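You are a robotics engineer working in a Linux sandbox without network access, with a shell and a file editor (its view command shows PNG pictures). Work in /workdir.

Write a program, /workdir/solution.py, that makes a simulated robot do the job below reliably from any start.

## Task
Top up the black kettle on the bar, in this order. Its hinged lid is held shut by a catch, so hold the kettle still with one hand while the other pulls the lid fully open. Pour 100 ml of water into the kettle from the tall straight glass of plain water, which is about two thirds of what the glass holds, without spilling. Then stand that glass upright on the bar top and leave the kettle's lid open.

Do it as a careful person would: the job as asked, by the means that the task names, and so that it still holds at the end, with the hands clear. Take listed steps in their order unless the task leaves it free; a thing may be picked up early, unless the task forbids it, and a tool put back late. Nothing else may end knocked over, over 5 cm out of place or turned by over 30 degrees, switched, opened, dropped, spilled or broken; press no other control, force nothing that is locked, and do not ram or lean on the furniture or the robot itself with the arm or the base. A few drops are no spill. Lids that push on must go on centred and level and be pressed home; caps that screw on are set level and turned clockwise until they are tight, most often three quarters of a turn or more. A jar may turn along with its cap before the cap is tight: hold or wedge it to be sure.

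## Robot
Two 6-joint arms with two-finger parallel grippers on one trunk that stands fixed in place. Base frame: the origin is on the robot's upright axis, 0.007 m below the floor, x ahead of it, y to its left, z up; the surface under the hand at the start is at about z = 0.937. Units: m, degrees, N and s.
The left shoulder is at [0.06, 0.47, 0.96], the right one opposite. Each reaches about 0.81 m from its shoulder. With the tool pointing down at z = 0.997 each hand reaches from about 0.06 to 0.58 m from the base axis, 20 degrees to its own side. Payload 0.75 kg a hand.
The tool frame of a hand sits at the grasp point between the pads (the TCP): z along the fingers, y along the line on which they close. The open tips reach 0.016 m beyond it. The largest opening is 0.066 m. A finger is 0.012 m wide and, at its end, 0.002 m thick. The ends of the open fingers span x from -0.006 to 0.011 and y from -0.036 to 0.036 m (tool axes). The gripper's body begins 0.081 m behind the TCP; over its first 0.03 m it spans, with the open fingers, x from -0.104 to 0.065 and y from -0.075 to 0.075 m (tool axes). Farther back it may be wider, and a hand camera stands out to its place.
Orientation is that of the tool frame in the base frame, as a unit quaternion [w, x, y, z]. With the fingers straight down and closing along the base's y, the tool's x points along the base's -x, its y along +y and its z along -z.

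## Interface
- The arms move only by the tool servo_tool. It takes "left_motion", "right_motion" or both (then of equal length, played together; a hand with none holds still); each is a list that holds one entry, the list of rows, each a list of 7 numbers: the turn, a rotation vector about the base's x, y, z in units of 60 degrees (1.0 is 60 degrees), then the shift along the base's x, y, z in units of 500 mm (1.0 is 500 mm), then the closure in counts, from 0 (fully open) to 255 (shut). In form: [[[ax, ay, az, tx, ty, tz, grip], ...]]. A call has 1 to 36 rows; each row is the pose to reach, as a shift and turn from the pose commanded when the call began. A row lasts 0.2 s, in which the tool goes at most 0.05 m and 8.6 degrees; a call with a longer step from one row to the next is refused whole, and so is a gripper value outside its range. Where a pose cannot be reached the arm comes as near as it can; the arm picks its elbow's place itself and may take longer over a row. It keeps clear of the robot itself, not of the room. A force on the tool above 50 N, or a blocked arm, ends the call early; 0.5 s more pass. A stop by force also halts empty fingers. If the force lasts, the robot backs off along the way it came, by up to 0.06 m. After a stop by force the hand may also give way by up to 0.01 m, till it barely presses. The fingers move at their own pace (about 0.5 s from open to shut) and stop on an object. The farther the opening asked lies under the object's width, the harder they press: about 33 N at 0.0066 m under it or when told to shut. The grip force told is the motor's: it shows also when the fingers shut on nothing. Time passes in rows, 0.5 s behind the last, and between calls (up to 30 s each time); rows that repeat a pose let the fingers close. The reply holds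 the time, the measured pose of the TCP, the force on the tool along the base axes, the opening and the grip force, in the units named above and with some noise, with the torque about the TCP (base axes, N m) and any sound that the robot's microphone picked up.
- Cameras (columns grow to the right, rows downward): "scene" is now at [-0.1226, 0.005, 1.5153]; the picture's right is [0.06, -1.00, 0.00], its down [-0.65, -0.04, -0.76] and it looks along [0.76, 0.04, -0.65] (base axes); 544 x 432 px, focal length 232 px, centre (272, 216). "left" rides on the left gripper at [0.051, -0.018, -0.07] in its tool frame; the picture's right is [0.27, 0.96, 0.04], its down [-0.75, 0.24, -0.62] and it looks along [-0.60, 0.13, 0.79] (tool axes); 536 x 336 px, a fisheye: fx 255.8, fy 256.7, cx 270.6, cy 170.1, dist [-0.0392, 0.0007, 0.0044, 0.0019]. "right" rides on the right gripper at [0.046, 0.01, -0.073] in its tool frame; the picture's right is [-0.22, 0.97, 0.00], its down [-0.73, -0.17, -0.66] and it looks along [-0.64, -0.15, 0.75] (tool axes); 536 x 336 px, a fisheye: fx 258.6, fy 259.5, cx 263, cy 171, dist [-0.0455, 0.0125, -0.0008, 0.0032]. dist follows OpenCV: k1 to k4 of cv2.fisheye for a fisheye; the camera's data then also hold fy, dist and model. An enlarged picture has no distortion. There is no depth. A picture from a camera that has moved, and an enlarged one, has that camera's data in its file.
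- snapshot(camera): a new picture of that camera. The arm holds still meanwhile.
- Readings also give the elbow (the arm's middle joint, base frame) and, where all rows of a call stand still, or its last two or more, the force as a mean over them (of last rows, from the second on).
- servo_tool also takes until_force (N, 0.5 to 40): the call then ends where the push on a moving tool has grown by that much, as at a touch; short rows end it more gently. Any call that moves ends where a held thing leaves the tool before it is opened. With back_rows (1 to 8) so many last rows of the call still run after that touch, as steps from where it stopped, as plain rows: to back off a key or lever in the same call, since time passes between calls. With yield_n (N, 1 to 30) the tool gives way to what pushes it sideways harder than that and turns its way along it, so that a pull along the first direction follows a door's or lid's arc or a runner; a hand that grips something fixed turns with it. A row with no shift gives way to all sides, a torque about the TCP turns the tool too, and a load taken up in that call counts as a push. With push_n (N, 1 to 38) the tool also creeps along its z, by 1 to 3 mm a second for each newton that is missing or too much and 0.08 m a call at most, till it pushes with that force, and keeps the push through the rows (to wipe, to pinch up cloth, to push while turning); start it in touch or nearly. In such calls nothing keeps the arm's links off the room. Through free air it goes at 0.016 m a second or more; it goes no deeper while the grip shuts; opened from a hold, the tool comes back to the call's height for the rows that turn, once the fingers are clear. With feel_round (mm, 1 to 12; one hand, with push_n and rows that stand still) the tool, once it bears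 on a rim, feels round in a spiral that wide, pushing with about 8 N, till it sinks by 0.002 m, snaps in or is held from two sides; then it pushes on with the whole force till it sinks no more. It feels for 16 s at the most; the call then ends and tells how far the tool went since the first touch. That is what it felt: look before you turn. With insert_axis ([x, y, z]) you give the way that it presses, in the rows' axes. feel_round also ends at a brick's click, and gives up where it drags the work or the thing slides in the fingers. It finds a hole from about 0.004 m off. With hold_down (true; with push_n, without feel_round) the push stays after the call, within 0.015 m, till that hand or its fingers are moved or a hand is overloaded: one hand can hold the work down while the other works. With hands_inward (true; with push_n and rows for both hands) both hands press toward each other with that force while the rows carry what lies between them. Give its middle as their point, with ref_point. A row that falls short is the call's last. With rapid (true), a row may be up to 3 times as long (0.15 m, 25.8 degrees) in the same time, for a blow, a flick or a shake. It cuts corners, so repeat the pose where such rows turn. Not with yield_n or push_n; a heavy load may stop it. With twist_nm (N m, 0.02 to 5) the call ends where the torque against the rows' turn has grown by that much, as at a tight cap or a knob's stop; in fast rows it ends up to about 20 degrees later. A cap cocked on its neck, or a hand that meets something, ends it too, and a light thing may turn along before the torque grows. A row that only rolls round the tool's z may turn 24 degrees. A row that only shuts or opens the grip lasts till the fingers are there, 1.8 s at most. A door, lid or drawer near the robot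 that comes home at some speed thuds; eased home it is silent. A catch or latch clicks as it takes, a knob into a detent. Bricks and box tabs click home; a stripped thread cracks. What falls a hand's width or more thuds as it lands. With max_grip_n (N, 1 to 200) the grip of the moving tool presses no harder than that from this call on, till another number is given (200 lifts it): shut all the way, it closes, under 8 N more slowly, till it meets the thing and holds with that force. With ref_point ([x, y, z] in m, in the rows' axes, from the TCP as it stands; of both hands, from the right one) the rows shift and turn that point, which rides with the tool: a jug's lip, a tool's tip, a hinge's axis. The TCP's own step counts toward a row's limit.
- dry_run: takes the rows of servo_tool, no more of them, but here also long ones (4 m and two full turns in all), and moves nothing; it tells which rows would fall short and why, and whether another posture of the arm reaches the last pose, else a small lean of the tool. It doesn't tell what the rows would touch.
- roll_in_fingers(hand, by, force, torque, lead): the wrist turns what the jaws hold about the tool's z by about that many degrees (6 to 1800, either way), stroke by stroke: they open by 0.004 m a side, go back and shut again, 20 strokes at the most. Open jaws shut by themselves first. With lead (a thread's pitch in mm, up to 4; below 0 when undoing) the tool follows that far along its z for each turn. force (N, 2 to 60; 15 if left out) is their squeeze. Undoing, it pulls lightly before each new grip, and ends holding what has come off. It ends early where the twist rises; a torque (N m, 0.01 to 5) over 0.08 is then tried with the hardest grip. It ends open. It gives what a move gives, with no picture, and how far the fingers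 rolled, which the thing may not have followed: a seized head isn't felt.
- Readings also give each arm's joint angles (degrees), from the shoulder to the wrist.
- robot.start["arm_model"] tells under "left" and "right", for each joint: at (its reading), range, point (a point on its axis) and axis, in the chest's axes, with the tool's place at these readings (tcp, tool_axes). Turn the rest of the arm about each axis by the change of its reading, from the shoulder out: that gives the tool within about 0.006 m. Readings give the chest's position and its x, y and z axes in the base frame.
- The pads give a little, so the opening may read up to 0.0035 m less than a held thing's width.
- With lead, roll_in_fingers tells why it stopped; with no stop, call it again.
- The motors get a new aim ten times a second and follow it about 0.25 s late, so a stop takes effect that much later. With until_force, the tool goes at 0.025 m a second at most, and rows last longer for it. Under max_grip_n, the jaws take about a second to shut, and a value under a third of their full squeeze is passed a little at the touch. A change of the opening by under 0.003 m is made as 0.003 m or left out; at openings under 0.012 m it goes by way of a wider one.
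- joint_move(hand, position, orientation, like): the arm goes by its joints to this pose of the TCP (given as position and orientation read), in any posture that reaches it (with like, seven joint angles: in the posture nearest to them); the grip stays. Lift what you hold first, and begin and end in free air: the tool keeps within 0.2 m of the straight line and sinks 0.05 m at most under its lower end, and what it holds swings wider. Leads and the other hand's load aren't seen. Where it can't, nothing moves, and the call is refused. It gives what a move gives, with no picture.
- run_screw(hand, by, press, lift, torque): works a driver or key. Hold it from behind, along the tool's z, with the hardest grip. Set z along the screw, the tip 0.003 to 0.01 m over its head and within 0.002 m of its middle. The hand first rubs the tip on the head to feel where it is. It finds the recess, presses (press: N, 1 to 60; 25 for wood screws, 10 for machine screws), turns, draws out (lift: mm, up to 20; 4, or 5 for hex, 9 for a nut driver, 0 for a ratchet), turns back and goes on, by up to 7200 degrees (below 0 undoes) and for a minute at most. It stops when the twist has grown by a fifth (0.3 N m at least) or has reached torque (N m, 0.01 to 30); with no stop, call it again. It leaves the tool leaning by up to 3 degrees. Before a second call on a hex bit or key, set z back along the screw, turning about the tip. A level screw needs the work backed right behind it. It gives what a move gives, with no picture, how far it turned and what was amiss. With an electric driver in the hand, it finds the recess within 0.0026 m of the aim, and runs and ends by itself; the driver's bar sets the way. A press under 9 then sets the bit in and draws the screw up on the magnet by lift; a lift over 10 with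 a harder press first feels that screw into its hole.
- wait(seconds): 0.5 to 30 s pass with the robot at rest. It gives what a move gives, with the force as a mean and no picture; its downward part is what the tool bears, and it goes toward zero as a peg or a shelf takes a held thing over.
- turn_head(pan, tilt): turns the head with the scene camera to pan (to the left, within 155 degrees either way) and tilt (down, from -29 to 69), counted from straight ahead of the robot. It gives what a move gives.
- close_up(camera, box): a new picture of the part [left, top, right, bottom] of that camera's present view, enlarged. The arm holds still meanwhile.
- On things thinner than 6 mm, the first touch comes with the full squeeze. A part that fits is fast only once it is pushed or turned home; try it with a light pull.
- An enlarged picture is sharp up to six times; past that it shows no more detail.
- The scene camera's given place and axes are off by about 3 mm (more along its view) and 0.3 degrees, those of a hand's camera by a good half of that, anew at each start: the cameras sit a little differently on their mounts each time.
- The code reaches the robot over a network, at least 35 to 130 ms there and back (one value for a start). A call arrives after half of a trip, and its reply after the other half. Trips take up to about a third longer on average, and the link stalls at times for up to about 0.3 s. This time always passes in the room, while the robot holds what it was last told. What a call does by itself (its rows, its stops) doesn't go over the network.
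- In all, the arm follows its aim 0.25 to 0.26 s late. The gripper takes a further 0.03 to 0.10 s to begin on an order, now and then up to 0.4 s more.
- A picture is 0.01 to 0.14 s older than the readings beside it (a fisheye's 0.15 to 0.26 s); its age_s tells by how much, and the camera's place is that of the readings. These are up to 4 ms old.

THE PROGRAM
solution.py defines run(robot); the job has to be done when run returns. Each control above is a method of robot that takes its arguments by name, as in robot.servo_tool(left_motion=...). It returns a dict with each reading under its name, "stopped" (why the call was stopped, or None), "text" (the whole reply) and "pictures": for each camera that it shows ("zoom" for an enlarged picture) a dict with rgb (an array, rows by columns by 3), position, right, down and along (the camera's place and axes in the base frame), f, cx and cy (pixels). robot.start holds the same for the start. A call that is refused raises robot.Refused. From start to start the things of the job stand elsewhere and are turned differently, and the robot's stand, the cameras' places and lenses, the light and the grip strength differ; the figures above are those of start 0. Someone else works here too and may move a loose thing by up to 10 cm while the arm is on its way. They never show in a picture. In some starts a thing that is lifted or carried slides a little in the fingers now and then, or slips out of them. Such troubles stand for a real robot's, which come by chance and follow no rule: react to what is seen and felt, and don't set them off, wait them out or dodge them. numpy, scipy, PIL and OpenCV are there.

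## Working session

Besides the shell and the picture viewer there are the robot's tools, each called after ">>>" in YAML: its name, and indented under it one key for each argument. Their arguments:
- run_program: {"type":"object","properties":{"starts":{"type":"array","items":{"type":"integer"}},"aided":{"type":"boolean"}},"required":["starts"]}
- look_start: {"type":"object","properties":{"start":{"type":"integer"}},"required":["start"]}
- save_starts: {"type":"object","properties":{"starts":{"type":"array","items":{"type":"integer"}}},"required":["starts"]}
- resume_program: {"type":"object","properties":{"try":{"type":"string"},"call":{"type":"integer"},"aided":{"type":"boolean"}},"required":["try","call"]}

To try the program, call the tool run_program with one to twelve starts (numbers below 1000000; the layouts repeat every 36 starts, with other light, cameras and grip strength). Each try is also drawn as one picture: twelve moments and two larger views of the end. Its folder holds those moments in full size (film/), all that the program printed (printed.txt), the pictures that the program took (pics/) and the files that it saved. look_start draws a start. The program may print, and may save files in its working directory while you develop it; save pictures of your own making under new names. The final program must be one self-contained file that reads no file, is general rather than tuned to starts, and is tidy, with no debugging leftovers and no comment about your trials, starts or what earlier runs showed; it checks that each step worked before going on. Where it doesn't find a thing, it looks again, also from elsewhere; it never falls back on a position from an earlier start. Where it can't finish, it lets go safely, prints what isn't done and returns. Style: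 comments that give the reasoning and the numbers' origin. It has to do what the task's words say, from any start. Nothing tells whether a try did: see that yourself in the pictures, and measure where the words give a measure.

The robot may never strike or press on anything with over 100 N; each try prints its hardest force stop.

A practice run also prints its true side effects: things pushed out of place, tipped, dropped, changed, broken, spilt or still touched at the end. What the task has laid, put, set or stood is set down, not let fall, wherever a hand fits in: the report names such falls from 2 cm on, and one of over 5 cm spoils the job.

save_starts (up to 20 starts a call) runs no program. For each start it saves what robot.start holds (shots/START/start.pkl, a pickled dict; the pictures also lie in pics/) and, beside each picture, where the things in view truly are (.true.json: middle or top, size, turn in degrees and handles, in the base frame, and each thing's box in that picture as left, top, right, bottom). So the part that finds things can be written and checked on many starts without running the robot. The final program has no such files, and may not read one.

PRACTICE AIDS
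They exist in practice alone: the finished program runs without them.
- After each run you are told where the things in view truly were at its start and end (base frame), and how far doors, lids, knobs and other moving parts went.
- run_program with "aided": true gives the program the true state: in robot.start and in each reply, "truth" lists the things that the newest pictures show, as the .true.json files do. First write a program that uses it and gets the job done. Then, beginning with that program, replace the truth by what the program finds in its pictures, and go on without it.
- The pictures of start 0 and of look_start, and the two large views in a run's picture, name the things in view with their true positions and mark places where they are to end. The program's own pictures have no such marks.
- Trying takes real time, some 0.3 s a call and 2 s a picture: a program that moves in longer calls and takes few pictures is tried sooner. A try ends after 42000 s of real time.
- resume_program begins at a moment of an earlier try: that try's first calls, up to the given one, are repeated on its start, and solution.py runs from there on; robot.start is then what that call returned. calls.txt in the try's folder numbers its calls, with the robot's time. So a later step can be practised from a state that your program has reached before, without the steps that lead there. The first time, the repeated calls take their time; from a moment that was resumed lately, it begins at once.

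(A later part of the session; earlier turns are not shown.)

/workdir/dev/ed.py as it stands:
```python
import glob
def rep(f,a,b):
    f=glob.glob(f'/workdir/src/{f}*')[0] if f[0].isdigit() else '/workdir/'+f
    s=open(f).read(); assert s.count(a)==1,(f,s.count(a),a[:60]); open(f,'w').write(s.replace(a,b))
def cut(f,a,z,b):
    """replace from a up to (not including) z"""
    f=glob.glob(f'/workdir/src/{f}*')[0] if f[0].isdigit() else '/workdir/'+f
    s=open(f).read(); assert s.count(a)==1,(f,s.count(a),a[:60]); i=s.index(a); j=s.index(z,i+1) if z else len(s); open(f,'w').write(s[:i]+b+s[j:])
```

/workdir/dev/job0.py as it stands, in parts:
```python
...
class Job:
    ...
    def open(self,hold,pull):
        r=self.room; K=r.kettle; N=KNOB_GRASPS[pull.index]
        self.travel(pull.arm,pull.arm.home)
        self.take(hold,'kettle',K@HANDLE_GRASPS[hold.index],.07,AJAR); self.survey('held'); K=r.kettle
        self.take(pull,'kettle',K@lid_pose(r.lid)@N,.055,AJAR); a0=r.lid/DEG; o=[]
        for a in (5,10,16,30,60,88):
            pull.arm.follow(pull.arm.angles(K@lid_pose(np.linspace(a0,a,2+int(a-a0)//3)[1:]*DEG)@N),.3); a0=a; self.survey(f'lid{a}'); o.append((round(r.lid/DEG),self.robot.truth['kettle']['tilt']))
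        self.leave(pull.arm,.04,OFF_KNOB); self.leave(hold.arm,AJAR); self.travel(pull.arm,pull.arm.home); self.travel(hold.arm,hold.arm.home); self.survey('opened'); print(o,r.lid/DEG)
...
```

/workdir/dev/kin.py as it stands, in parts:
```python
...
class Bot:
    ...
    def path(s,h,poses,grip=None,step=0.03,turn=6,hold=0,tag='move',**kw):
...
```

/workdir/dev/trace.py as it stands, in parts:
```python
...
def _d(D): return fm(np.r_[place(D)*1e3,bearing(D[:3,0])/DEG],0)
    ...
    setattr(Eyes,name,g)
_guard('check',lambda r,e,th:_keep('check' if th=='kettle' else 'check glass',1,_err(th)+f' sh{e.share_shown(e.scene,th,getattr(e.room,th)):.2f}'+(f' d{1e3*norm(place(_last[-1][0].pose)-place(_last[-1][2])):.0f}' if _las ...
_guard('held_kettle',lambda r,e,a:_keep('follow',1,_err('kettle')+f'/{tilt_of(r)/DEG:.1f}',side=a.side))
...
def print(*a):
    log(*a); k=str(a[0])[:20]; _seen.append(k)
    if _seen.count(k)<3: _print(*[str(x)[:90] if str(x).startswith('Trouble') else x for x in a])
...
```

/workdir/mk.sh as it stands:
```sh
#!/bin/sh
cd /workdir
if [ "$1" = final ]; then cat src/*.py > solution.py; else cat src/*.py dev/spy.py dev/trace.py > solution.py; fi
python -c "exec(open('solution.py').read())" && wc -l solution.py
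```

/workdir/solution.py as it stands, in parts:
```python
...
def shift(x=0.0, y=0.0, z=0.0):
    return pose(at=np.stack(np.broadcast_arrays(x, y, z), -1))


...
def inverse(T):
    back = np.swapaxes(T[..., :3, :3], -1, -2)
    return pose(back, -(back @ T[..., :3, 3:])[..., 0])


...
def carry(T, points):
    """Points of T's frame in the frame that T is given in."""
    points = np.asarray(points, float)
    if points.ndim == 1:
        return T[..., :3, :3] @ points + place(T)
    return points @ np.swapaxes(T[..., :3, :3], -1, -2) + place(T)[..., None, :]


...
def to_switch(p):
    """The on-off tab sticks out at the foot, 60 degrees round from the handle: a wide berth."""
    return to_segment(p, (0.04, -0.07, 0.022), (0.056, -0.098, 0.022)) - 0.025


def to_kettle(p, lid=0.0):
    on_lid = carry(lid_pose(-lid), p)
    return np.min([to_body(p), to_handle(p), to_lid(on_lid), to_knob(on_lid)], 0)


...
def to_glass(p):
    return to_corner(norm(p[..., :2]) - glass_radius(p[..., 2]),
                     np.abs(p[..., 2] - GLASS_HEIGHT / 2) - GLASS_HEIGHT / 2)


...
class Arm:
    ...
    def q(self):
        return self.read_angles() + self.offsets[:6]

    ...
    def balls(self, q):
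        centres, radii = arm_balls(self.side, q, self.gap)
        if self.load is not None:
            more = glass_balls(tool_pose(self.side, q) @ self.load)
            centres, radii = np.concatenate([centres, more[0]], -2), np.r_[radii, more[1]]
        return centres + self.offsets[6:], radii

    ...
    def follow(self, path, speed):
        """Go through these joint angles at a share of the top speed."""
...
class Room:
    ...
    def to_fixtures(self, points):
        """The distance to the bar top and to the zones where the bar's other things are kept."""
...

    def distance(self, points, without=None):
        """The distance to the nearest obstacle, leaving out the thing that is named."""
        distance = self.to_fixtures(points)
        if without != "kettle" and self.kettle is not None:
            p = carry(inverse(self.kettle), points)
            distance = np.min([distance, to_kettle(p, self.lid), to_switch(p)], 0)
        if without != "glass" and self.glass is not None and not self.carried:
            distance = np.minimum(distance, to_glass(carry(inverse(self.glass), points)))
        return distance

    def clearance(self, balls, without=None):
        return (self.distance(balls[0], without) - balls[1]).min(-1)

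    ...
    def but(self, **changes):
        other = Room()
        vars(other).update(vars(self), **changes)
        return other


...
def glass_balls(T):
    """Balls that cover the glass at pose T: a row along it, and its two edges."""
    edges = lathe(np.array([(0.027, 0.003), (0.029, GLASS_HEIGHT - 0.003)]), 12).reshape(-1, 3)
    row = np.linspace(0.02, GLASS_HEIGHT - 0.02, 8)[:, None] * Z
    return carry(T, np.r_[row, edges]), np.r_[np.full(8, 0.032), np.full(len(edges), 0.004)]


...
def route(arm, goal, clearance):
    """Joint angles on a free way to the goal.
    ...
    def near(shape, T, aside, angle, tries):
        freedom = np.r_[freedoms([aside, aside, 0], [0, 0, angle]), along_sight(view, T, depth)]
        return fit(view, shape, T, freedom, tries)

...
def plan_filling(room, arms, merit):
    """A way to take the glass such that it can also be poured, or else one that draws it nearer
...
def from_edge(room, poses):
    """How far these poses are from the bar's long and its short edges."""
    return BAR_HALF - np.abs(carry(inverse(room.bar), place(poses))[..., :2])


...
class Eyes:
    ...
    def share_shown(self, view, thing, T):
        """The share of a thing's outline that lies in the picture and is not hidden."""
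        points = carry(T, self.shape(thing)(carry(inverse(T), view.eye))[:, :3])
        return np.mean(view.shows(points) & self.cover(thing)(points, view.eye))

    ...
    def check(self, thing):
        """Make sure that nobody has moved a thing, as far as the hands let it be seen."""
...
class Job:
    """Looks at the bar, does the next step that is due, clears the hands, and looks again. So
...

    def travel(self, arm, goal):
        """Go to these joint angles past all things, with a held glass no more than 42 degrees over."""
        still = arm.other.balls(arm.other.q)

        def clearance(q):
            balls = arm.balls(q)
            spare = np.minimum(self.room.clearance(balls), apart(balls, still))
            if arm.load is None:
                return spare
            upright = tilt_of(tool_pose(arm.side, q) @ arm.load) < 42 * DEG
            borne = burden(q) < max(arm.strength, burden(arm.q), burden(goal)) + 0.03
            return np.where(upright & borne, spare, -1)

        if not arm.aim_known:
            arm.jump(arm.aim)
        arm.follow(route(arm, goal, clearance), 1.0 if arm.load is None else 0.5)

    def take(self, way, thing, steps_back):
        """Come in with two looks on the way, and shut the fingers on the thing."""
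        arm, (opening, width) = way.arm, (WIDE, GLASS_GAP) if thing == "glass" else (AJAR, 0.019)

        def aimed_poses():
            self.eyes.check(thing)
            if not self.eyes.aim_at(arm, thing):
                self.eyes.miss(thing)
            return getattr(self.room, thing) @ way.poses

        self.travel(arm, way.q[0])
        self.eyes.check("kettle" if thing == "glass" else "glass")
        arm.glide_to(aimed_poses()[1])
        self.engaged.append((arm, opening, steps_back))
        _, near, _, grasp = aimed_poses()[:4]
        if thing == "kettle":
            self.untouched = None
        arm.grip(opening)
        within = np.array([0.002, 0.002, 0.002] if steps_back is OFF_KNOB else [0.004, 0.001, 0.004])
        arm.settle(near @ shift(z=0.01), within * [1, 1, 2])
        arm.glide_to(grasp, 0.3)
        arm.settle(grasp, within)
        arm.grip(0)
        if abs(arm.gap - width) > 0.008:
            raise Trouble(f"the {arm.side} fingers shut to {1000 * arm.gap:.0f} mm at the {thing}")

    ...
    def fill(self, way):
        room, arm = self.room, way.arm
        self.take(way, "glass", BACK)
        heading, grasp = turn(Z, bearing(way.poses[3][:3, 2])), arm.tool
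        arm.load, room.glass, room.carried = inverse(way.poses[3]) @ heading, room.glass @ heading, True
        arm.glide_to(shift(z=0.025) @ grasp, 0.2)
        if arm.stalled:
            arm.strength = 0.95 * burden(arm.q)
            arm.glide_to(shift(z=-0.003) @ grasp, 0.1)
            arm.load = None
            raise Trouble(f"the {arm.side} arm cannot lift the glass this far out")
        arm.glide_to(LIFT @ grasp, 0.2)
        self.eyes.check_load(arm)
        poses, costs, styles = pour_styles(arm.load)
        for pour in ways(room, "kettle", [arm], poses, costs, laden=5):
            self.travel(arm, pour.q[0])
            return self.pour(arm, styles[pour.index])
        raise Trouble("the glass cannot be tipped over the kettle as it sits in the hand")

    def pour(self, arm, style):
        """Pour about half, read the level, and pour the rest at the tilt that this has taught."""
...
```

```bash
cd /workdir && cat src/70_plans.py; tail -8 runs/054_start170/log.txt | cut -c1-150
```

```text
# ---------------------------------------------------------------- grasps and plans
# The shoulders stand 0.94 m apart, so the kettle is near the end of one arm's reach and no
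# single grasp suits every turn of it. Each step has a family of grasps with a cost each, and
# takes the best one that an arm can carry through.
STAND_OFF = 0.13  # from here the hand's camera sees the whole thing
AJAR = 0.046  # the opening for handle and knob: 12 mm to spare on either side
OVERPULL = FULLY_OPEN + 2 * DEG  # short of 75 degrees the lid falls shut again
OFF_KNOB = shift(-0.02, 0, -0.03), shift(-0.03, 0, -0.08)  # backward, and away from the lid
PIVOT = shift(-0.03)  # pushed sideways at its handle, the kettle turns about this point
LIFT = shift(z=0.04)
LEAST_TILT, MOST_TILT = 20 * DEG, 86 * DEG  # of the glass, beside the kettle
Way = namedtuple("Way", "merit arm bend index poses q")


def aimed(at, heading, pitch):
    """The tool at a point, fingers closing level; the pads' middle is 2 mm off the TCP."""
    return pose(at=at) @ turn(Z, heading * DEG) @ turn(Y, (90 + pitch) * DEG) @ shift(-0.002)


def coming_in(grasps, near, dip=0.0):
    """Four poses for each grasp: for a first look, for a near look, half way in, and the grasp."""
    return grasps[:, None] @ shift([dip, 0, 0, 0], 0, [-STAND_OFF, -near, -near / 2, 0])


def fitting_kettle(entries, costs, lid=0.0):
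    """Those grasps at which the open hand stays 4 mm off the kettle and 12 mm over the bar."""
    balls = hand_balls(AJAR)
    p = carry(entries, balls[:, :3])
    spare = (np.min([to_kettle(p, lid), to_switch(p), p[..., 2] - 0.008], 0) - balls[:, 3]).min((1, 2))
    return entries[spare > 0.004], (costs + 50 * np.maximum(0, 0.009 - spare))[spare > 0.004]


def handle_grasps(lid):
    """Best is the upright bar, from behind, deep in the fingers, where they are wide, and low,
    so that a push does not tip the kettle. The top bar, taken from the side, is a poorer hold,
    but nearer when the handle points away."""
    height, heading, pitch, depth = grid([0.08, 0.1, 0.125], np.arange(80, 281, 10),
                                         [0, 12, 24, 36], [0.004, 0.02])
    upright = aimed(np.c_[0.132 - 0.064 * height, 0 * height, height], heading, pitch) @ shift(z=depth)
    costs = 0.25 * ((heading - 180) / 90) ** 2 + np.abs(pitch - 12) / 150 + 0.25 * (depth < 0.01)
    costs += 4 * (height - 0.09)
    heading, pitch, flip = grid(np.r_[80:131:10, 230:281:10], [0, 12, 24, 36], [1, -1])
    along = aimed(np.zeros(3), heading, pitch)[:, :3, 2]
    closing = unit(np.cross(X, along)) * flip[:, None]
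    top = pose(np.stack([np.cross(closing, along), closing, along], -1), (0.091, 0, 0.18))
    return fitting_kettle(coming_in(np.r_[upright, top @ shift(-0.002)], 0.07),
                          np.r_[costs, np.full(len(top), 0.9)], lid)


def knob_grasps():
    """From the side, so that the hand can roll over with the lid. The hand's camera looks
    upward, so the first look is taken from 5 cm lower, where it sees the kettle's body."""
    heading, pitch = grid(np.arange(0, 360, 6), [16, 22, 30, 40])
    return fitting_kettle(coming_in(aimed(KNOB, heading, pitch) @ shift(z=-0.002), 0.055, 0.05),
                          np.abs(pitch - 22) / 100)


def knob_pulls():
    """The knob's grasps, each followed by the swing and the way off, where these miss the handle."""
    (entries, costs), hand = knob_grasps(), hand_balls(AJAR)
    swing = lid_pose(np.linspace(0, OVERPULL, 7)[1:]) @ entries[:, -1:]
    poses = np.concatenate([entries, swing, swing[:, -1:] @ OFF_KNOB], 1)
    spare = (to_handle(carry(poses, hand[:, :3])) - hand[:, 3]).min((1, 2))
    return poses[spare > 0.007], (costs + 20 * np.maximum(0, 0.016 - spare))[spare > 0.007]


HANDLE_GRASPS = {lid: handle_grasps(lid) for lid in LID_RESTS}
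KNOB_GRASPS, KNOB_PULLS = knob_grasps(), knob_pulls()


def ways(room, thing, arms, poses, costs, least=-np.inf, count=1, laden=0, near=None):
    """The best rows of tool poses, given in a thing's frame, that an arm can go through without
    a jump and 12 mm clear of all else. In the last `laden` poses it bears the glass.
    Among equals the posture wins that is nearest to the arm's present one, or to `near`."""
    postures, tools = [(arm, bend) for arm in arms for bend in (1, -1)], getattr(room, thing) @ poses
    q = np.array([arm.angles(tools, bend) for arm, bend in postures])
    spare = leeway(q).min(-1)
    merit = np.minimum((spare + 4 * DEG) / (18 * DEG), 1) - costs
    if laden:
        share = burden(q[:, :, -laden:]).max(-1) / [[arm.strength] for arm, _ in postures]
        merit -= np.interp(share, [0.93, 0.97, 1, 1.025], [0, 0.12, 0.6, 1.5], right=np.inf)
    good = (spare > 6 * DEG) & (merit > least) & np.all(np.abs(np.diff(q, axis=2)) < 50 * DEG, (2, 3))
    rank = 0.12 * sweep(q[:, :, 0] - ([[arm.q] for arm, _ in postures] if near is None else near)) - merit
    ranking = np.argwhere(good)[np.argsort(rank[good])]
    ranked = (Way(merit[k, i], *postures[k], i, poses[i], q[k, i]) for k, i in ranking)

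    def clear(way):  # the hand may come close to the thing itself, the forearm's six balls not
        centres, radii = arm_balls(way.arm.side, way.q, WIDE)
        centres += way.arm.offsets[6:]
        return (room.clearance((centres, radii), thing).min() > 0.012
                and room.clearance((centres[:, -6:], radii[-6:])).min() > 0.012)
    return list(islice(filter(clear, ranked), count))


def lookout(room, arm):
    """A tool pose high over the bar's side, from which the hand's camera sees behind the kettle."""
    way = (carry(room.bar, [-0.1, 0.05, 0]) - SHOULDER[arm.side]) * [1, 1, 0]
    at = SHOULDER[arm.side] + unit(way) * np.clip(norm(way) - 0.33, 0.25, 0.42)
    return aimed([*at[:2], room.bar[2, 3] + 0.25], bearing(way) / DEG, 62)


def plan_opening(room, arms, merit):
    """The ways of the hand that holds the handle and of the one that swings the knob over. The
    catch's pull adds to what the friction reads as, so that arm's elbow has to be well folded."""
    pairs = []
    for holder, opener in (arms, arms[::-1]):
        pulls = [pull for pull in ways(room, "kettle", [opener], *KNOB_PULLS, merit, 25)
                 if pull.q[3, 2] - CRANK > (34 + 16 * merit) * DEG]
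        holds = pulls and ways(room, "kettle", [holder], *HANDLE_GRASPS[room.lid], merit, 30)
        pairs += [(hold, pull) for hold in holds for pull in pulls]
    for hold, pull in sorted(pairs, key=lambda pair: -pair[0].merit - pair[1].merit):
        holding = arm_balls(hold.arm.side, hold.q[-1], 2 * HANDLE_RADIUS)
        if apart(arm_balls(pull.arm.side, pull.q, AJAR), holding).min() > 0.02:
            return hold, pull
    return None


def glass_ways(room, arm, load, least=-np.inf, near=None):
    """The best way, if any, to take the glass so that it sits at `load` in the tool, or to set
    it down from there. Room beside the kettle is worth a turn away from the glass's x."""
    headings = np.arange(-180, 180, 5)
    entries = coming_in(turn(Z, headings * DEG) @ inverse(load), 0.08)
    poses, hand = np.concatenate([entries, LIFT @ entries[:, -1:]], 1), hand_balls(WIDE)
    centres = carry(inverse(room.kettle) @ room.glass @ poses, hand[:, :3])
    spare = (to_kettle(centres, room.lid) - hand[:, 3]).min((1, 2))
    costs = np.abs(headings) / 1000 + 10 * np.maximum(0, 0.04 - spare)
    return ways(room, "glass", [arm], poses, costs, least, laden=0 if room.carried else 2, near=near)


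def tipped(heading, spin, gap, tilt):
    """The pouring glass in the kettle's frame. It swings round the near rim, `gap` away from it,
    with its lip 55 mm farther on: at the tilts that pour, just short of the kettle's middle."""
    return (turn(Z, heading) @ shift(-RIM_RADIUS, 0, RIM_HEIGHT) @ turn(Y, tilt)
            @ shift(-gap - glass_radius(GLASS_HEIGHT), 0, 0.055 - GLASS_HEIGHT) @ turn(Z, spin))


def pour_styles(load):
    """The ways of tipping a glass that sits at `load` in the tool, such that hand and glass
    miss the open kettle: their tool poses, their costs and their numbers for tipped()."""
    heading, across, gap = grid(np.arange(0, 360, 10) * DEG, np.r_[-80:-39:10, 40:81:10] * DEG,
                                [0.022, 0.032, 0.042])
    styles, hand = np.c_[heading, across - bearing(load[2, :3]), gap], hand_balls(GLASS_GAP)
    poses = tipped(*styles.T[..., None], np.linspace(LEAST_TILT, MOST_TILT, 5)) @ inverse(load)
    spare = np.min([(to_kettle(carry(poses, centres), FULLY_OPEN) - radii).min((1, 2))
                    for centres, radii in ((hand[:, :3], hand[:, 3]), glass_balls(load))], 0)
    costs = 8 * (gap - gap.min()) + 50 * np.maximum(0, 0.02 - spare)
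    return poses[spare > 0.01], costs[spare > 0.01], styles[spare > 0.01]


# The glass is taken near its centre of mass and deep in the fingers, where they are wide, so
# that it cannot swing. Lower down, the hand's camera would meet the bar.
GRIP_HEIGHT = 0.068
LOADS = inverse(aimed(GRIP_HEIGHT * Z, 0, np.array([18, 26, 14, 36])) @ shift(z=0.022))
POURS = [pour_styles(load)[:2] for load in LOADS]


def glass_grasps():
    """For sliding the glass over the bar: low, so that it does not tip; the fingertips reach
    farthest, but hold it less well."""
    heading, pitch, depth = grid(np.arange(0, 360, 10), [12, 16, 26], [-0.004, 0.004, 0.022])
    height = np.interp(pitch, [12, 26], [0.069, 0.05])
    grasps = aimed(np.outer(height, Z), heading, pitch) @ shift(z=depth)
    return coming_in(grasps, 0.08), 0.1 * (pitch < 20) + 0.2 * (pitch < 14) + 600 * (0.022 - depth) ** 2


def glass_arm(room, arms):
    return min(arms, key=lambda arm: norm(place(room.glass) - SHOULDER[arm.side]))


def plan_draw(room, arms, berth):
    """The shortest way, if any, to slide the glass to where it can be lifted with ease: if it
    can be had, a place that is `berth` away from the kettle and from the kettle's home."""
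    arm, kettles = glass_arm(room, arms), place(np.array([room.kettle, room.kettle_home]))
    length, angle = grid(np.arange(0.05, 0.3, 0.025), np.arange(-80, 81, 20) * DEG)
    moves = length[:, None] * turn(Z, bearing(SHOULDER[arm.side] - place(room.glass)) + angle)[:, :3, 0]
    lacking = np.maximum(0, berth - norm(place(room.glass) + moves[:, None] - kettles).min(1))
    for move in moves[np.argsort(length + 3 * lacking + 0.01 * np.abs(angle))]:
        path = pose(at=np.linspace(0, move, 5)) @ room.glass
        spare = room.distance(carry(path, np.outer([0.07, 0.14], Z)), "glass").min(1)
        if spare.min() > min(0.065, spare[0] - 0.002) and from_edge(room, path[-1]).min() > 0.08:
            if glass_ways(room.but(glass=path[-1]), arm, LOADS[0], 0.8):
                for way in leading_ways(room, "glass", [arm], glass_grasps(), path):
                    return way
    return None


def plan_filling(room, arms, merit):
    """A way to take the glass such that it can also be poured, or else one that draws it nearer
    for that. Returns the way and whether it is the former."""
    arm = glass_arm(room, arms)
    pours = [(load, pour) for load, styles in zip(LOADS, POURS)
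             for pour in ways(room.but(carried=True), "kettle", [arm], *styles, merit, laden=5)]
    for load, pour in pours:
        for way in glass_ways(room, arm, load, merit, pour.q[0]):
            return way, True
    way = plan_draw(room, arms, 0.22) if pours else None
    return way and (way, False)


def from_edge(room, poses):
    """How far these poses are from the bar's long and its short edges."""
    return BAR_HALF - np.abs(carry(inverse(room.bar), place(poses))[..., :2])


def has_room(room, kettles):
    """Whether kettles at these poses stand 3.5 cm from the bar's edge and the other things, or
    about as far as the kettle does now or did at home."""
    def spare(poses):
        spots = carry(poses, [(0, 0, 0.145), (0.12, 0, 0.145), (0.05, -0.09, 0.145)])
        return np.c_[room.distance(spots, "kettle") - [0.08, 0.02, 0.025], from_edge(room, poses) - 0.08]
    known = spare(np.array([room.kettle, room.kettle_home])).min(0)
    return np.all(spare(kettles) > np.minimum(0.035, known - 0.008), -1)


def leading_ways(room, thing, arms, grasps, path):
    """The best way, if any, to grasp a thing, lead it along a path and let go of it."""
    moves, (entries, costs) = inverse(getattr(room, thing)) @ path, grasps
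    poses = np.concatenate([entries, moves[1:] @ entries[:, -1:], moves[-1] @ entries[:, 2:0:-1]], 1)
    return ways(room, thing, arms, poses, costs)


def plan_spin(room, arms):
    """The way to turn the shut kettle on the spot by its knob, till its handle is in reach."""
    for angle in np.array([45, -45, 60, -60, 80, -80]) * DEG:
        path = room.kettle @ turn(Z, np.linspace(0, angle, 7))
        if ways(room.but(kettle=path[-1]), "kettle", arms, *HANDLE_GRASPS[room.lid], 0.4) and has_room(room, path).all():
            for way in leading_ways(room, "kettle", arms, KNOB_GRASPS, path):
                return way
    return None


def kettle_web(room, arms):
    """Poses that the kettle may take, its present one and its home first, and the cost of
    sliding it between neighbours: the way and 0.1 m a radian, all the dearer the poorer the
    best hold on the handle is there. The kettle has to be steered like a trailer: where more
    than about half of the way goes sideways, the round handle turns in the fingers."""
    steps = np.arange(-20, 21) * 0.03
    ahead, aside, angle = grid(steps, steps, np.arange(-180, 180, 15) * DEG)
    lattice = room.kettle_home @ PIVOT @ shift(ahead, aside) @ turn(Z, angle) @ inverse(PIVOT)
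    nodes = np.r_[[room.kettle, room.kettle_home], lattice]
    reach = np.max([norm((place(nodes) - at)[:, :2]) for at in SHOULDER.values()], 0)
    nodes = nodes[has_room(room, nodes) & (reach < max(0.73, *reach[:2]) + 0.03)]
    sample = [part[::5] for part in HANDLE_GRASPS[room.lid]]
    holds = (ways(room.but(kettle=node), "kettle", arms, *sample) for node in nodes)
    toll = np.array([2 - hold[0].merit if hold else np.inf for hold in holds])

    pivots = nodes @ PIVOT
    a, b = KDTree(np.c_[place(pivots), 0.14 * nodes[:, :2, 0]]).query_pairs(0.068, output_type="ndarray").T
    change = inverse(pivots[a]) @ pivots[b]
    angle = bearing(change[:, :3, 0])
    length = 0.001 + np.hypot(norm(place(change)), 0.1 * angle)
    skid = np.abs(place(turn(Z, -angle / 2) @ change)[:, 1])
    costs = (length + skid + 10 * np.maximum(0, skid - 0.45 * length)) * np.maximum(toll[a], toll[b])
    return nodes, csr_matrix((costs, (a, b)), (len(nodes),) * 2)


def plan_move(room, arms, suits):
    """The first slide toward the pose for the kettle that suits and is cheapest to get to and
    home from. Where the handle is out of reach at home, a pose close to it has to do."""
    nodes, web = kettle_web(room, arms)
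    near = np.flatnonzero(room.astray(nodes) < 0.85)
    back = (dijkstra(web, False, near) + 0.5 * room.astray(nodes[near])[:, None]).min(0)
    there, previous = dijkstra(web, False, 0, True)
    costs = 0.8 * there + back
    for goal in np.argsort(costs)[:np.isfinite(costs).sum()]:
        if goal and suits(room.but(kettle=nodes[goal])):
            chain, options = chain_to(goal, previous), []
            for count, stop in enumerate(chain[1:], 2):  # how far one hold gets, against how good it is
                gain = there[stop] / there[goal] + 0.5 * (stop == goal)
                options += [(gain * np.exp(1.5 * way.merit), stop, way)
                            for way in leading_ways(room, "kettle", arms, HANDLE_GRASPS[room.lid], nodes[chain[:count]])]
            if options:
                return max(options)[2]
    return None


P38 guess glass [0.53, 0.44, 0.0, 0.41, 0.42, 0.41, 0.44, 0.34] 15 
P39 guess glass [0.0, 0.53, 0.45, 0.32, 0.4, 0.4, 0.37, 0.32] 21 
P40 rec glass [0.31] 17 False [-69 -161 20] level 73.4
P41 guess glass [0.46, 0.4, 0.39, 0.36, 0.34, 0.34, 0.31, 0.39] 22 
P42 rec glass [0.3] 16 False [-69 -163 21] level 73.4
P43 rec glass [0.33] 25 False [-69 -163 21] level 73.4
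['  File "solution.py", line 1914, in <lambda>', "    _guard('check',lambda r,e,th:_keep('check' if th=='kettle' else 'check glass',1,_err(th)+f' sh{e
r-75 r-75 O Pl [] scene [73.4 73.4]
```

View /workdir/runs/054_start170/film.png

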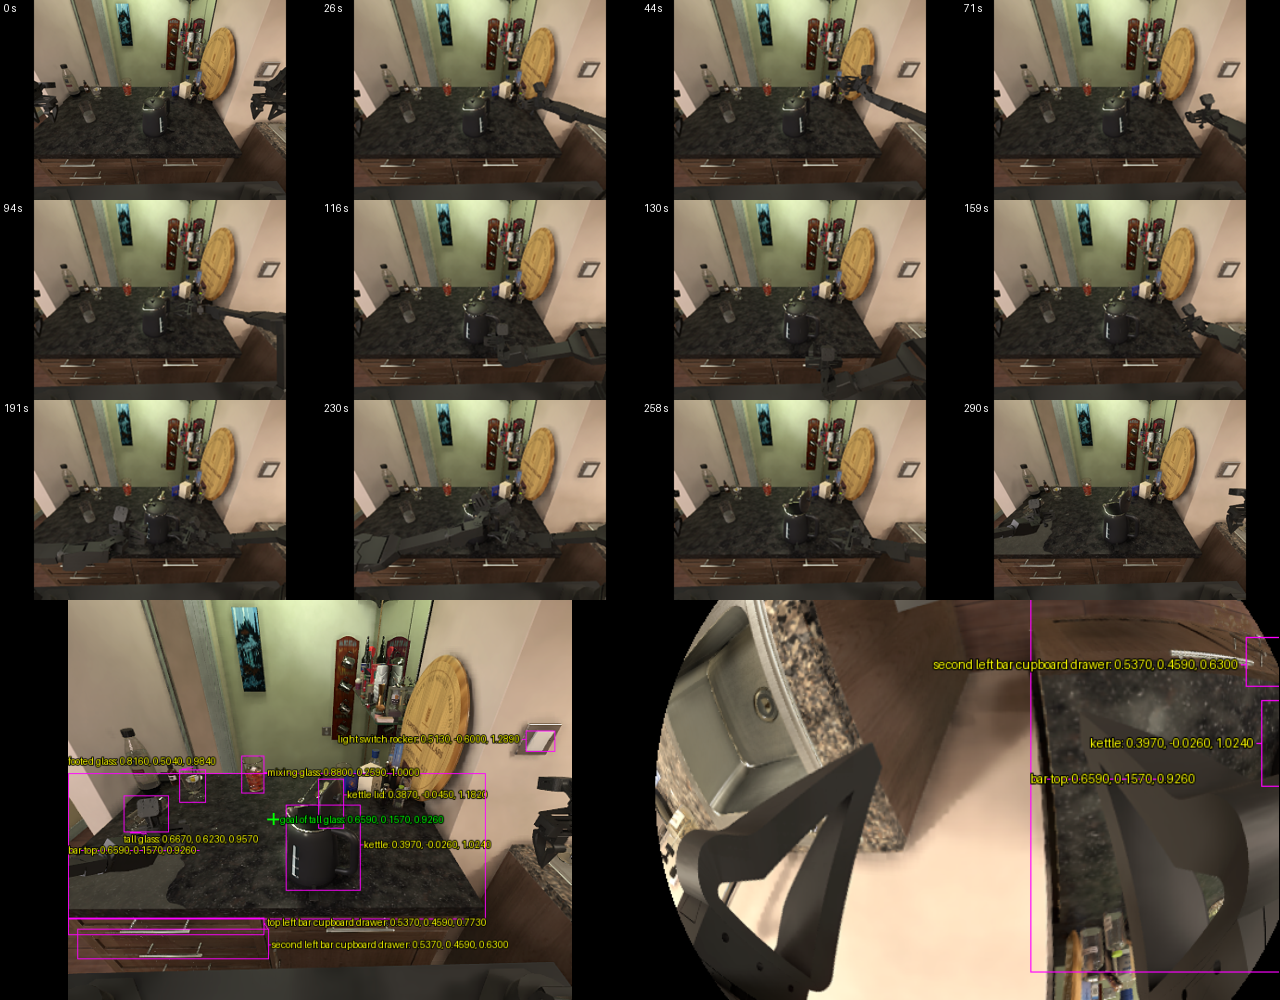

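```bash
cd /workdir && cat runs/04[0-2]_*/log.txt runs/05[34]_*/log.txt | grep -o "^.*check \(glass \)\?\[0[0-9.]*\]" | sed 's/.*check/check/' | sort | uniq -c | awk '{printf "%s%s%s:%s ",$2,$3,$4,$1}' | sed 's/check//g'; echo; grep -h "check \[0\.[0-4]" runs/04[0-2]_*/log.txt runs/05[34]_*/log.txt | cut -c1-100; for r in 163 26; do grep -A12 "INJECT glass" runs/054_start$r/log.txt | grep -v '^  #' | cut -c1-100; done; cat src/50_arm.py
```

```text
[0.51]:1 [0.52]:4 [0.53]:2 [0.54]:1 [0.55]:4 [0.56]:5 [0.57]:4 [0.58]:6 [0.59]:4 [0.5]:2 [0.61]:14 [0.62]:18 [0.63]:29 [0.64]:14 [0.65]:20 [0.66]:20 [0.67]:11 [0.68]:25 [0.69]:16 [0.6]:17 [0.71]:13 [0.72]:7 [0.73]:8 [0.74]:2 [0.75]:1 [0.76]:2 [0.7]:23 glass[0.69]:1 glass[0.71]:3 glass[0.72]:4 glass[0.73]:1 glass[0.74]:3 glass[0.75]:8 glass[0.76]:8 glass[0.77]:3 glass[0.78]:2 glass[0.79]:3 glass[0.7]:4 glass[0.81]:2 glass[0.82]:2 glass[0.8]:4 
INJECT glass [44 -69 0 0]
FILL left (0,18,z0.06) 1.0
P32 check [0.63] 224 [-3 0 -3 0] lid 82/81.8 tilt 0 sh1.00 d0
P33 guess glass [0.7, 0.35, 0.51, 0.42, 0.39, 0.38, 0.37, 0.46] 33 
P34 rec glass [0.48] 56 False [38 -72 -0] level 72.2
P35 guess glass [0.71, 0.36, 0.38, 0.41, 0.39, 0.53, 0.0, 0.41] 35 
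P36 rec glass [0.48] 57 False [38 -72 -0] level 72.2
P37 guess glass [0.35, 0.34, 0.28, 0.36, 0.38, 0.36, 0.32, 0.32] 17 
P38 rec glass [0.3] 15 False [38 -72 -0] level 72.2
P39 rec glass [0.35] 28 False [38 -72 -0] level 72.2
INJECT glass [36 -90 0 0]
FILL left (5,18,z0.06) 1.0
P35 check [0.63] 222 [4 -1 -4 -0] lid 82/81.8 tilt 0 sh1.00 d0
P36 guess glass [0.0, 0.44, 0.42, 0.37, 0.35, 0.0, 0.4, 0.31] 10 
P37 guess glass [0.51, 0.0, 0.44, 0.24, 0.35, 0.34, 0.0, 0.37] 22 
P38 rec glass [0.4] 35 False [36 -94 1] level 73.4
P39 rec glass [0.4] 36 False [36 -94 1] level 73.4
P40 guess glass [0.47, 0.3, 0.38, 0.0, 0.33, 0.33, 0.38, 0.26] 24 
P41 rec glass [0.39] 32 False [36 -94 1] level 73.4
P42 rec glass [0.41] 40 False [36 -94 1] level 73.4
# ---------------------------------------------------------------- one arm
WIDE = 0.066  # the hand's largest opening
MOST_LAG = np.array([1.5, 4.8, 3.5, 6, 6, 8]) * DEG  # of each joint behind its aim, if all is well
GIVE = np.array([0.6, 0.2, 0.3, 0.6, 0.3, 0.6]) * DEG  # of each joint under 1 N m, roughly
REST = shift(0.16, 0, 0.2) @ turn(Y, np.pi)  # of the tool from its shoulder: out of the head's view


def to_fingers(p, gap):
    """Roughly the distance to the two wedge-shaped fingers, in the tool frame."""
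    x, y, z = p[..., 0] - 0.002, np.abs(p[..., 1]) - gap / 2, p[..., 2]
    return np.max([np.abs(x) - np.interp(z, [-0.08, -0.05, 0.016], [0.024, 0.03, 0.006]),
                   np.interp(z, [-0.08, 0.016], [0.009, 0]) - y,
                   y - np.interp(z, [-0.04, 0.016], [0.026, 0.002]), z - 0.016, -0.08 - z], 0)


class Arm:
    """Moves one arm along paths of true joint angles, and learns how its readings are off."""

    def __init__(self, robot, readings, side):
        self.robot, self.readings, self.side, self.other = robot, readings, side, None
        self.mount = inverse(self.read_pose()) @ View(robot.start["pictures"][side]).camera
        # What has to be added to the readings: six joint angles and a shift. Seen against
        # the kettle, nearly all of the "2 to 6 degrees" sits in the waist and the wrist.
        self.offsets = np.zeros(9)
        self.doubt = np.diag(np.r_[np.array([0.9, 0.3, 0.3, 2.2, 2, 2.4]) * DEG, [0.003] * 3] ** 2)
        self.aim = self.read_angles() - np.array([0, 0.2, 0.3, 0, 0, 0]) * DEG  # sag at rest
        self.aim_known, self.closure = True, 0
        self.last_gap = self.gap  # when the fingers last gripped, or what they hold was looked at
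        self.rest = self.angles(pose(at=SHOULDER[side]) @ REST, 1)
        self.load = None  # the glass's pose in the tool frame while it is held
        self.strength = 1.0  # the burden that it is trusted with

    def reading(self, name):
        return self.readings[f"{self.side}_{name}"]

    def read_pose(self):
        axes = Rotation.from_quat(np.roll(self.reading("orientation"), -1)).as_matrix()
        return pose(axes, self.reading("position"))

    def read_angles(self):
        q = np.delete(self.reading("joint angles"), 2) * DEG * SENSE[self.side]
        finer = joint_angles(SHOULDER[self.side], self.read_pose(), 1)  # the pose has more digits
        return np.r_[finer[:3], q[3:]] if q[2] > CRANK + 10 * DEG else q

    @property
    def gap(self):
        return self.reading("finger_gap")

    @property
    def q(self):
        return self.read_angles() + self.offsets[:6]

    @property
    def tool(self):
        return shift(*self.offsets[6:]) @ tool_pose(self.side, self.q)

    @property
    def stalled(self):
        return self.read_angles()[1] - self.aim[1] > MOST_LAG[1]

    @property
    def propped(self):  # in free air a laden hand hangs at least 7 mm under its aim
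        return self.read_pose()[2, 3] > tool_pose(self.side, self.aim)[2, 3]

    @property
    def wound_up(self):  # a free wrist trails by 1.4 degrees at most; from 2.5 on it tips the kettle
        return norm((self.read_angles() - self.aim)[3:]) > 1.8 * DEG

    def angles(self, T, bend=None):
        bend = np.copysign(1, self.q[4]) if bend is None else bend
        return joint_angles(SHOULDER[self.side] + self.offsets[6:], T, bend)

    def balls(self, q):
        centres, radii = arm_balls(self.side, q, self.gap)
        if self.load is not None:
            more = glass_balls(tool_pose(self.side, q) @ self.load)
            centres, radii = np.concatenate([centres, more[0]], -2), np.r_[radii, more[1]]
        return centres + self.offsets[6:], radii

    def trail(self, q, way, before):
        """How far each joint comes to rest from its aim after moving this way.

        Friction makes a dead band, widest in the shoulder, where it grows with the moment
        that is lifted. The degrees were read off the joints in free air.
        """
        own, held = np.array(moments(q)) * [1, self.load is not None]
        rising = np.array([-0.2, 0.25 + 0.13 * held, -0.25 + 0.2 * held, -0.2, -0.15, -0.1]) * DEG
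        falling = np.array([0.15, 1.6 + 0.18 * own + 0.25 * held, 0.95 + 0.2 * held, 0.1, 0.25, 0.1]) * DEG
        return np.where(way > 0.03 * DEG, rising, np.where(way < -0.03 * DEG, falling, before))

    def follow(self, path, speed):
        """Go through these joint angles at a share of the top speed."""
        path = np.reshape(path, (-1, 6))
        if np.isnan(path).any():
            raise Trouble(f"the {self.side} hand cannot reach that far")
        q, aims = self.read_angles(), [self.aim]
        for target in path[path[:, 4] != 0] - self.offsets[:6]:
            aim = target - self.trail(target, target - q, q - aims[-1])
            if aim[4] * aims[-1][4] < 0:
                self.play(aims[1:])
                self.jump(aim)
                aims = [self.aim]
            A, B = tool_pose(self.side, [aims[-1], aim])
            rows = max(norm(place(B) - place(A)) / 0.04, norm(rotvec(B @ inverse(A))) / (7.5 * DEG),
                       np.abs(aim - aims[-1]).max() / (12 * DEG))
            aims += list(np.linspace(aims[-1], aim, 2 + int(rows / speed))[1:])
            q = target
        self.play(aims[1:])

    def play(self, aims):
        for first in range(0, len(aims), 36):
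            part = np.array(aims[first:first + 36])
            A, B = tool_pose(self.side, self.aim), tool_pose(self.side, part)
            rows = np.c_[rotvec(B @ inverse(A)) / (60 * DEG), (place(B) - place(A)) / 0.5,
                         np.full(len(B), self.closure)]
            self.take_in(self.robot.servo_tool(**{f"{self.side}_motion": [rows.tolist()]}), part[-1])

    def jump(self, aim):
        """A short move by the joints. Unlike rows it can pass through a straight wrist, and it
        is absolute, so the aim is known again after it. If it is refused, rows have to do."""
        T = tool_pose(self.side, aim)
        try:
            reply = self.robot.joint_move(
                hand=self.side, position=place(T).tolist(),
                orientation=np.roll(Rotation.from_matrix(T[:3, :3]).as_quat(), 1).tolist(),
                like=np.insert(aim * SENSE[self.side] / DEG, 2, 0).tolist())
        except self.robot.Refused:
            return
        self.aim_known = True
        self.take_in(reply, aim)

    def take_in(self, reply, aim):
        """Take in the reply to a move. To fall short by little more than the dead band is no harm."""
        self.readings.update(reply)
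        self.aim = aim
        if reply["stopped"]:
            for arm in self, self.other:  # a stop makes both arms aim at where they are
                arm.aim, arm.aim_known = arm.read_angles(), False
            raise Trouble(reply["stopped"])
        if "out of reach" in reply["text"]:
            self.aim_known = False
            if np.any(np.abs(self.read_angles() - aim) > MOST_LAG):
                self.aim = self.read_angles()
                raise Trouble(f"the {self.side} hand fell short")

    def glide_through(self, poses, speed):
        path = np.concatenate([glide(A, B) for A, B in zip(poses, poses[1:])])
        self.follow(self.angles(path), speed)

    def glide_to(self, T, speed=0.5):
        self.glide_through([self.tool, T], speed)

    def wait(self, seconds):
        self.readings.update(self.robot.wait(seconds=seconds))

    def settle(self, T, within=0.004):
        """Nudge the joints till the tool is at T, within so much along each of its axes. What is
        near enough is left alone, since a joint that turns back has to cross its dead band."""
        for _ in range(4):
            miss = carry(inverse(T), place(self.tool))
            if np.all(np.abs(miss) < within):
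                break
            goal = self.angles(T @ shift(*(miss * (np.abs(miss) < within))))
            short, slack = np.clip(goal - self.q, -2 * DEG, 2 * DEG), self.read_angles() - self.aim
            short *= np.abs(short) > np.array([0.06, 0.12, 0.15, 0.4, 0.3, 0.4]) * DEG
            # A joint that already pulls harder than the dead band says keeps that pull.
            band = self.trail(goal, short, slack)
            nudge = short + 0.9 * np.where((slack - band) * short > 0, slack - band, 0)
            self.play([self.aim + nudge / 2, self.aim + nudge])

    def strain(self, T, force):
        """Aim such that the tool, if it is held at pose T, exerts about this force."""
        q, start = self.read_angles(), self.angles(T) - self.offsets[:6]
        levers = place(tool_pose(self.side, start + 1e-4 * np.eye(6)) - tool_pose(self.side, start)) / 1e-4
        target = start + GIVE * (levers @ force)
        aim = target - self.trail(start, target - q, q - self.aim)
        aim[1] = max(aim[1], self.read_angles()[1] - MOST_LAG[1])  # the shoulder can lift no harder
        self.ease_to(aim)

    def ease_to(self, aim):
        self.play(np.linspace(self.aim, aim, 5)[1:])

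    def grip(self, opening):
        self.closure = round(255 * (1 - opening / WIDE))
        self.play([self.aim] * 2)
        self.last_gap = self.gap

    def view(self, unhidden=lambda points, eye: True):
        """A picture from the hand's camera, placed by the corrected readings."""
        self.wait(0.5)  # a fisheye's picture is 0.26 s old
        picture = dict(self.robot.snapshot(camera=self.side)["pictures"][self.side])
        tool, gap = self.tool, self.gap
        picture.update(zip(("right", "down", "along", "position"), (tool @ self.mount)[:3].T))

        def past_fingers(points, eye):
            steps = np.minimum(np.arange(0.02, 0.125, 0.004)[:, None], norm(points - eye))
            rays = carry(inverse(tool), eye + steps[..., None] * unit(points - eye))
            return (to_fingers(rays, gap).min(0) > 0.003) & unhidden(points, eye)
        return View(picture, past_fingers)

    def seeming(self, T):
        """How each offset would make a thing at pose T seem to shift and turn, in its frame."""
        nudges = 1e-4 * np.eye(9)
        tools = pose(at=self.offsets[6:] + nudges[:, 6:]) @ tool_pose(self.side, self.q + nudges[:, :6])
        seen = inverse(T) @ self.tool @ inverse(tools) @ T
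        return np.c_[place(seen), rotvec(seen)].T / 1e-4

    def freedom(self, T):
        """The rows for fit() that stand for the doubt about the offsets, which drift with posture."""
        self.doubt += np.diag(np.r_[np.array([0.1, 0.1, 0.1, 0.3, 0.3, 0.3]) * DEG, [0.0025] * 3] ** 2)
        return (self.seeming(T) @ np.linalg.cholesky(self.doubt)).T

    def calibrate(self, T, seen, spread):
        """A Kalman step: a thing known to be at pose T seemed to be at `seen`."""
        H, miss = self.seeming(T), inverse(T) @ seen
        gain = self.doubt @ H.T @ np.linalg.inv(H @ self.doubt @ H.T + np.diag(spread) ** 2)
        self.offsets += gain @ np.r_[place(miss), rotvec(miss)]
        self.doubt -= gain @ H @ self.doubt
```

```bash
cd /workdir && python - <<'E'
exec(open('dev/ed.py').read())
cut('60','''    def distance(self, points, without=None):''','''    def clearance(self, balls''','''    @property
    def things(self):
        """The names of the loose things that are known to stand on the bar."""
        names = ["kettle"] if self.carried else ["kettle", "glass"]
        return [name for name in names if getattr(self, name) is not None]

    def to_thing(self, thing, points):
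        p = carry(inverse(getattr(self, thing)), points)
        return to_glass(p) if thing == "glass" else np.minimum(to_kettle(p, self.lid), to_switch(p))

    def distance(self, points, without=None):
        """The distance to the nearest obstacle, leaving out the thing that is named."""
        others = [self.to_thing(thing, points) for thing in self.things if thing != without]
        return np.min([self.to_fixtures(points), *others], 0)

''')
rep('90','''    def travel(self, arm, goal):
        """Go to these joint angles past all things, with a held glass no more than 42 degrees over."""
''','''    def travel(self, arm, goal, watched=()):
        """Go to these joint angles past all things, with a held glass no more than 42 degrees over.
        Someone may move a thing by 10 cm, so a watched one gets a look before the arm is that near."""
''')
rep('90','''        arm.follow(route(arm, goal, clearance), 1.0 if arm.load is None else 0.5)
''','''        path, speed, done = route(arm, goal, clearance), 1.0 if arm.load is None else 0.5, 0
        centres, radii = arm.balls(path)
        stops = [np.argmax((self.room.to_thing(thing, centres) - radii).min(1) < 0.1) for thing in watched]
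        for stop, thing in sorted(zip(stops, watched)):
            if stop:
                arm.follow(path[done:stop], speed)
                self.eyes.check(thing)
                done = stop
        arm.follow(path[done:], speed)
''')
rep('90','''        self.travel(arm, way.q[0])
''','''        self.travel(arm, way.q[0], self.room.things)
''')
rep('90','''            self.travel(arm, pour.q[0])
''','''            self.travel(arm, pour.q[0], room.things)
''')
rep('dev/trace.py','''+f' sh{e.share_shown(e.scene,th,getattr(e.room,th)):.2f}'+''','''+(f' sh{e.share_shown(e.scene,th,getattr(e.room,th)):.2f}' if getattr(e.room,th) is not None else '')+''')
E
cat > dev/inject.py <<'E'

# make the belief wrong by 5..10 cm just before the plan, as if the thing were moved while the arm is on its way
_rng=np.random.default_rng(); _done=set(); _adv=Job.advance; _trv=Job.travel; _late=[False]
Job.travel=lambda j,a,g,w=():_trv(j,a,g,() if _late[0] else w)
def _advance(j):
    r=j.room; th='kettle' if r.lid<1 else 'glass'; _late[0]=False
    if th not in _done and (th=='kettle' or plan_filling(r,j.arms,.35)):
        for _ in range(40):
            a=_rng.uniform(0,6.28); D=shift(*(_rng.uniform(.05,.1)*np.array([np.cos(a),np.sin(a)]))); T=D@getattr(r,th); u=r.but(**{th:T})
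            if from_edge(u,T).min()>.09 and u.clearance(glass_balls(shift(z=.06)@u.glass),'glass')>.03 and (th=='kettle' or plan_filling(u,j.arms,.35)):
                _late[0]=th=='glass' and D[0,3]<.02
                setattr(r,th,T); print('INJECT',th,_d(D),_late); break
        if th=='kettle': r.kettle_home=j.untouched=r.kettle
        _done.add(th)
    return _adv(j)
Job.advance=_advance
E
./mk.sh && cat dev/inject.py >> solution.py
```

```text
1995 solution.py
```

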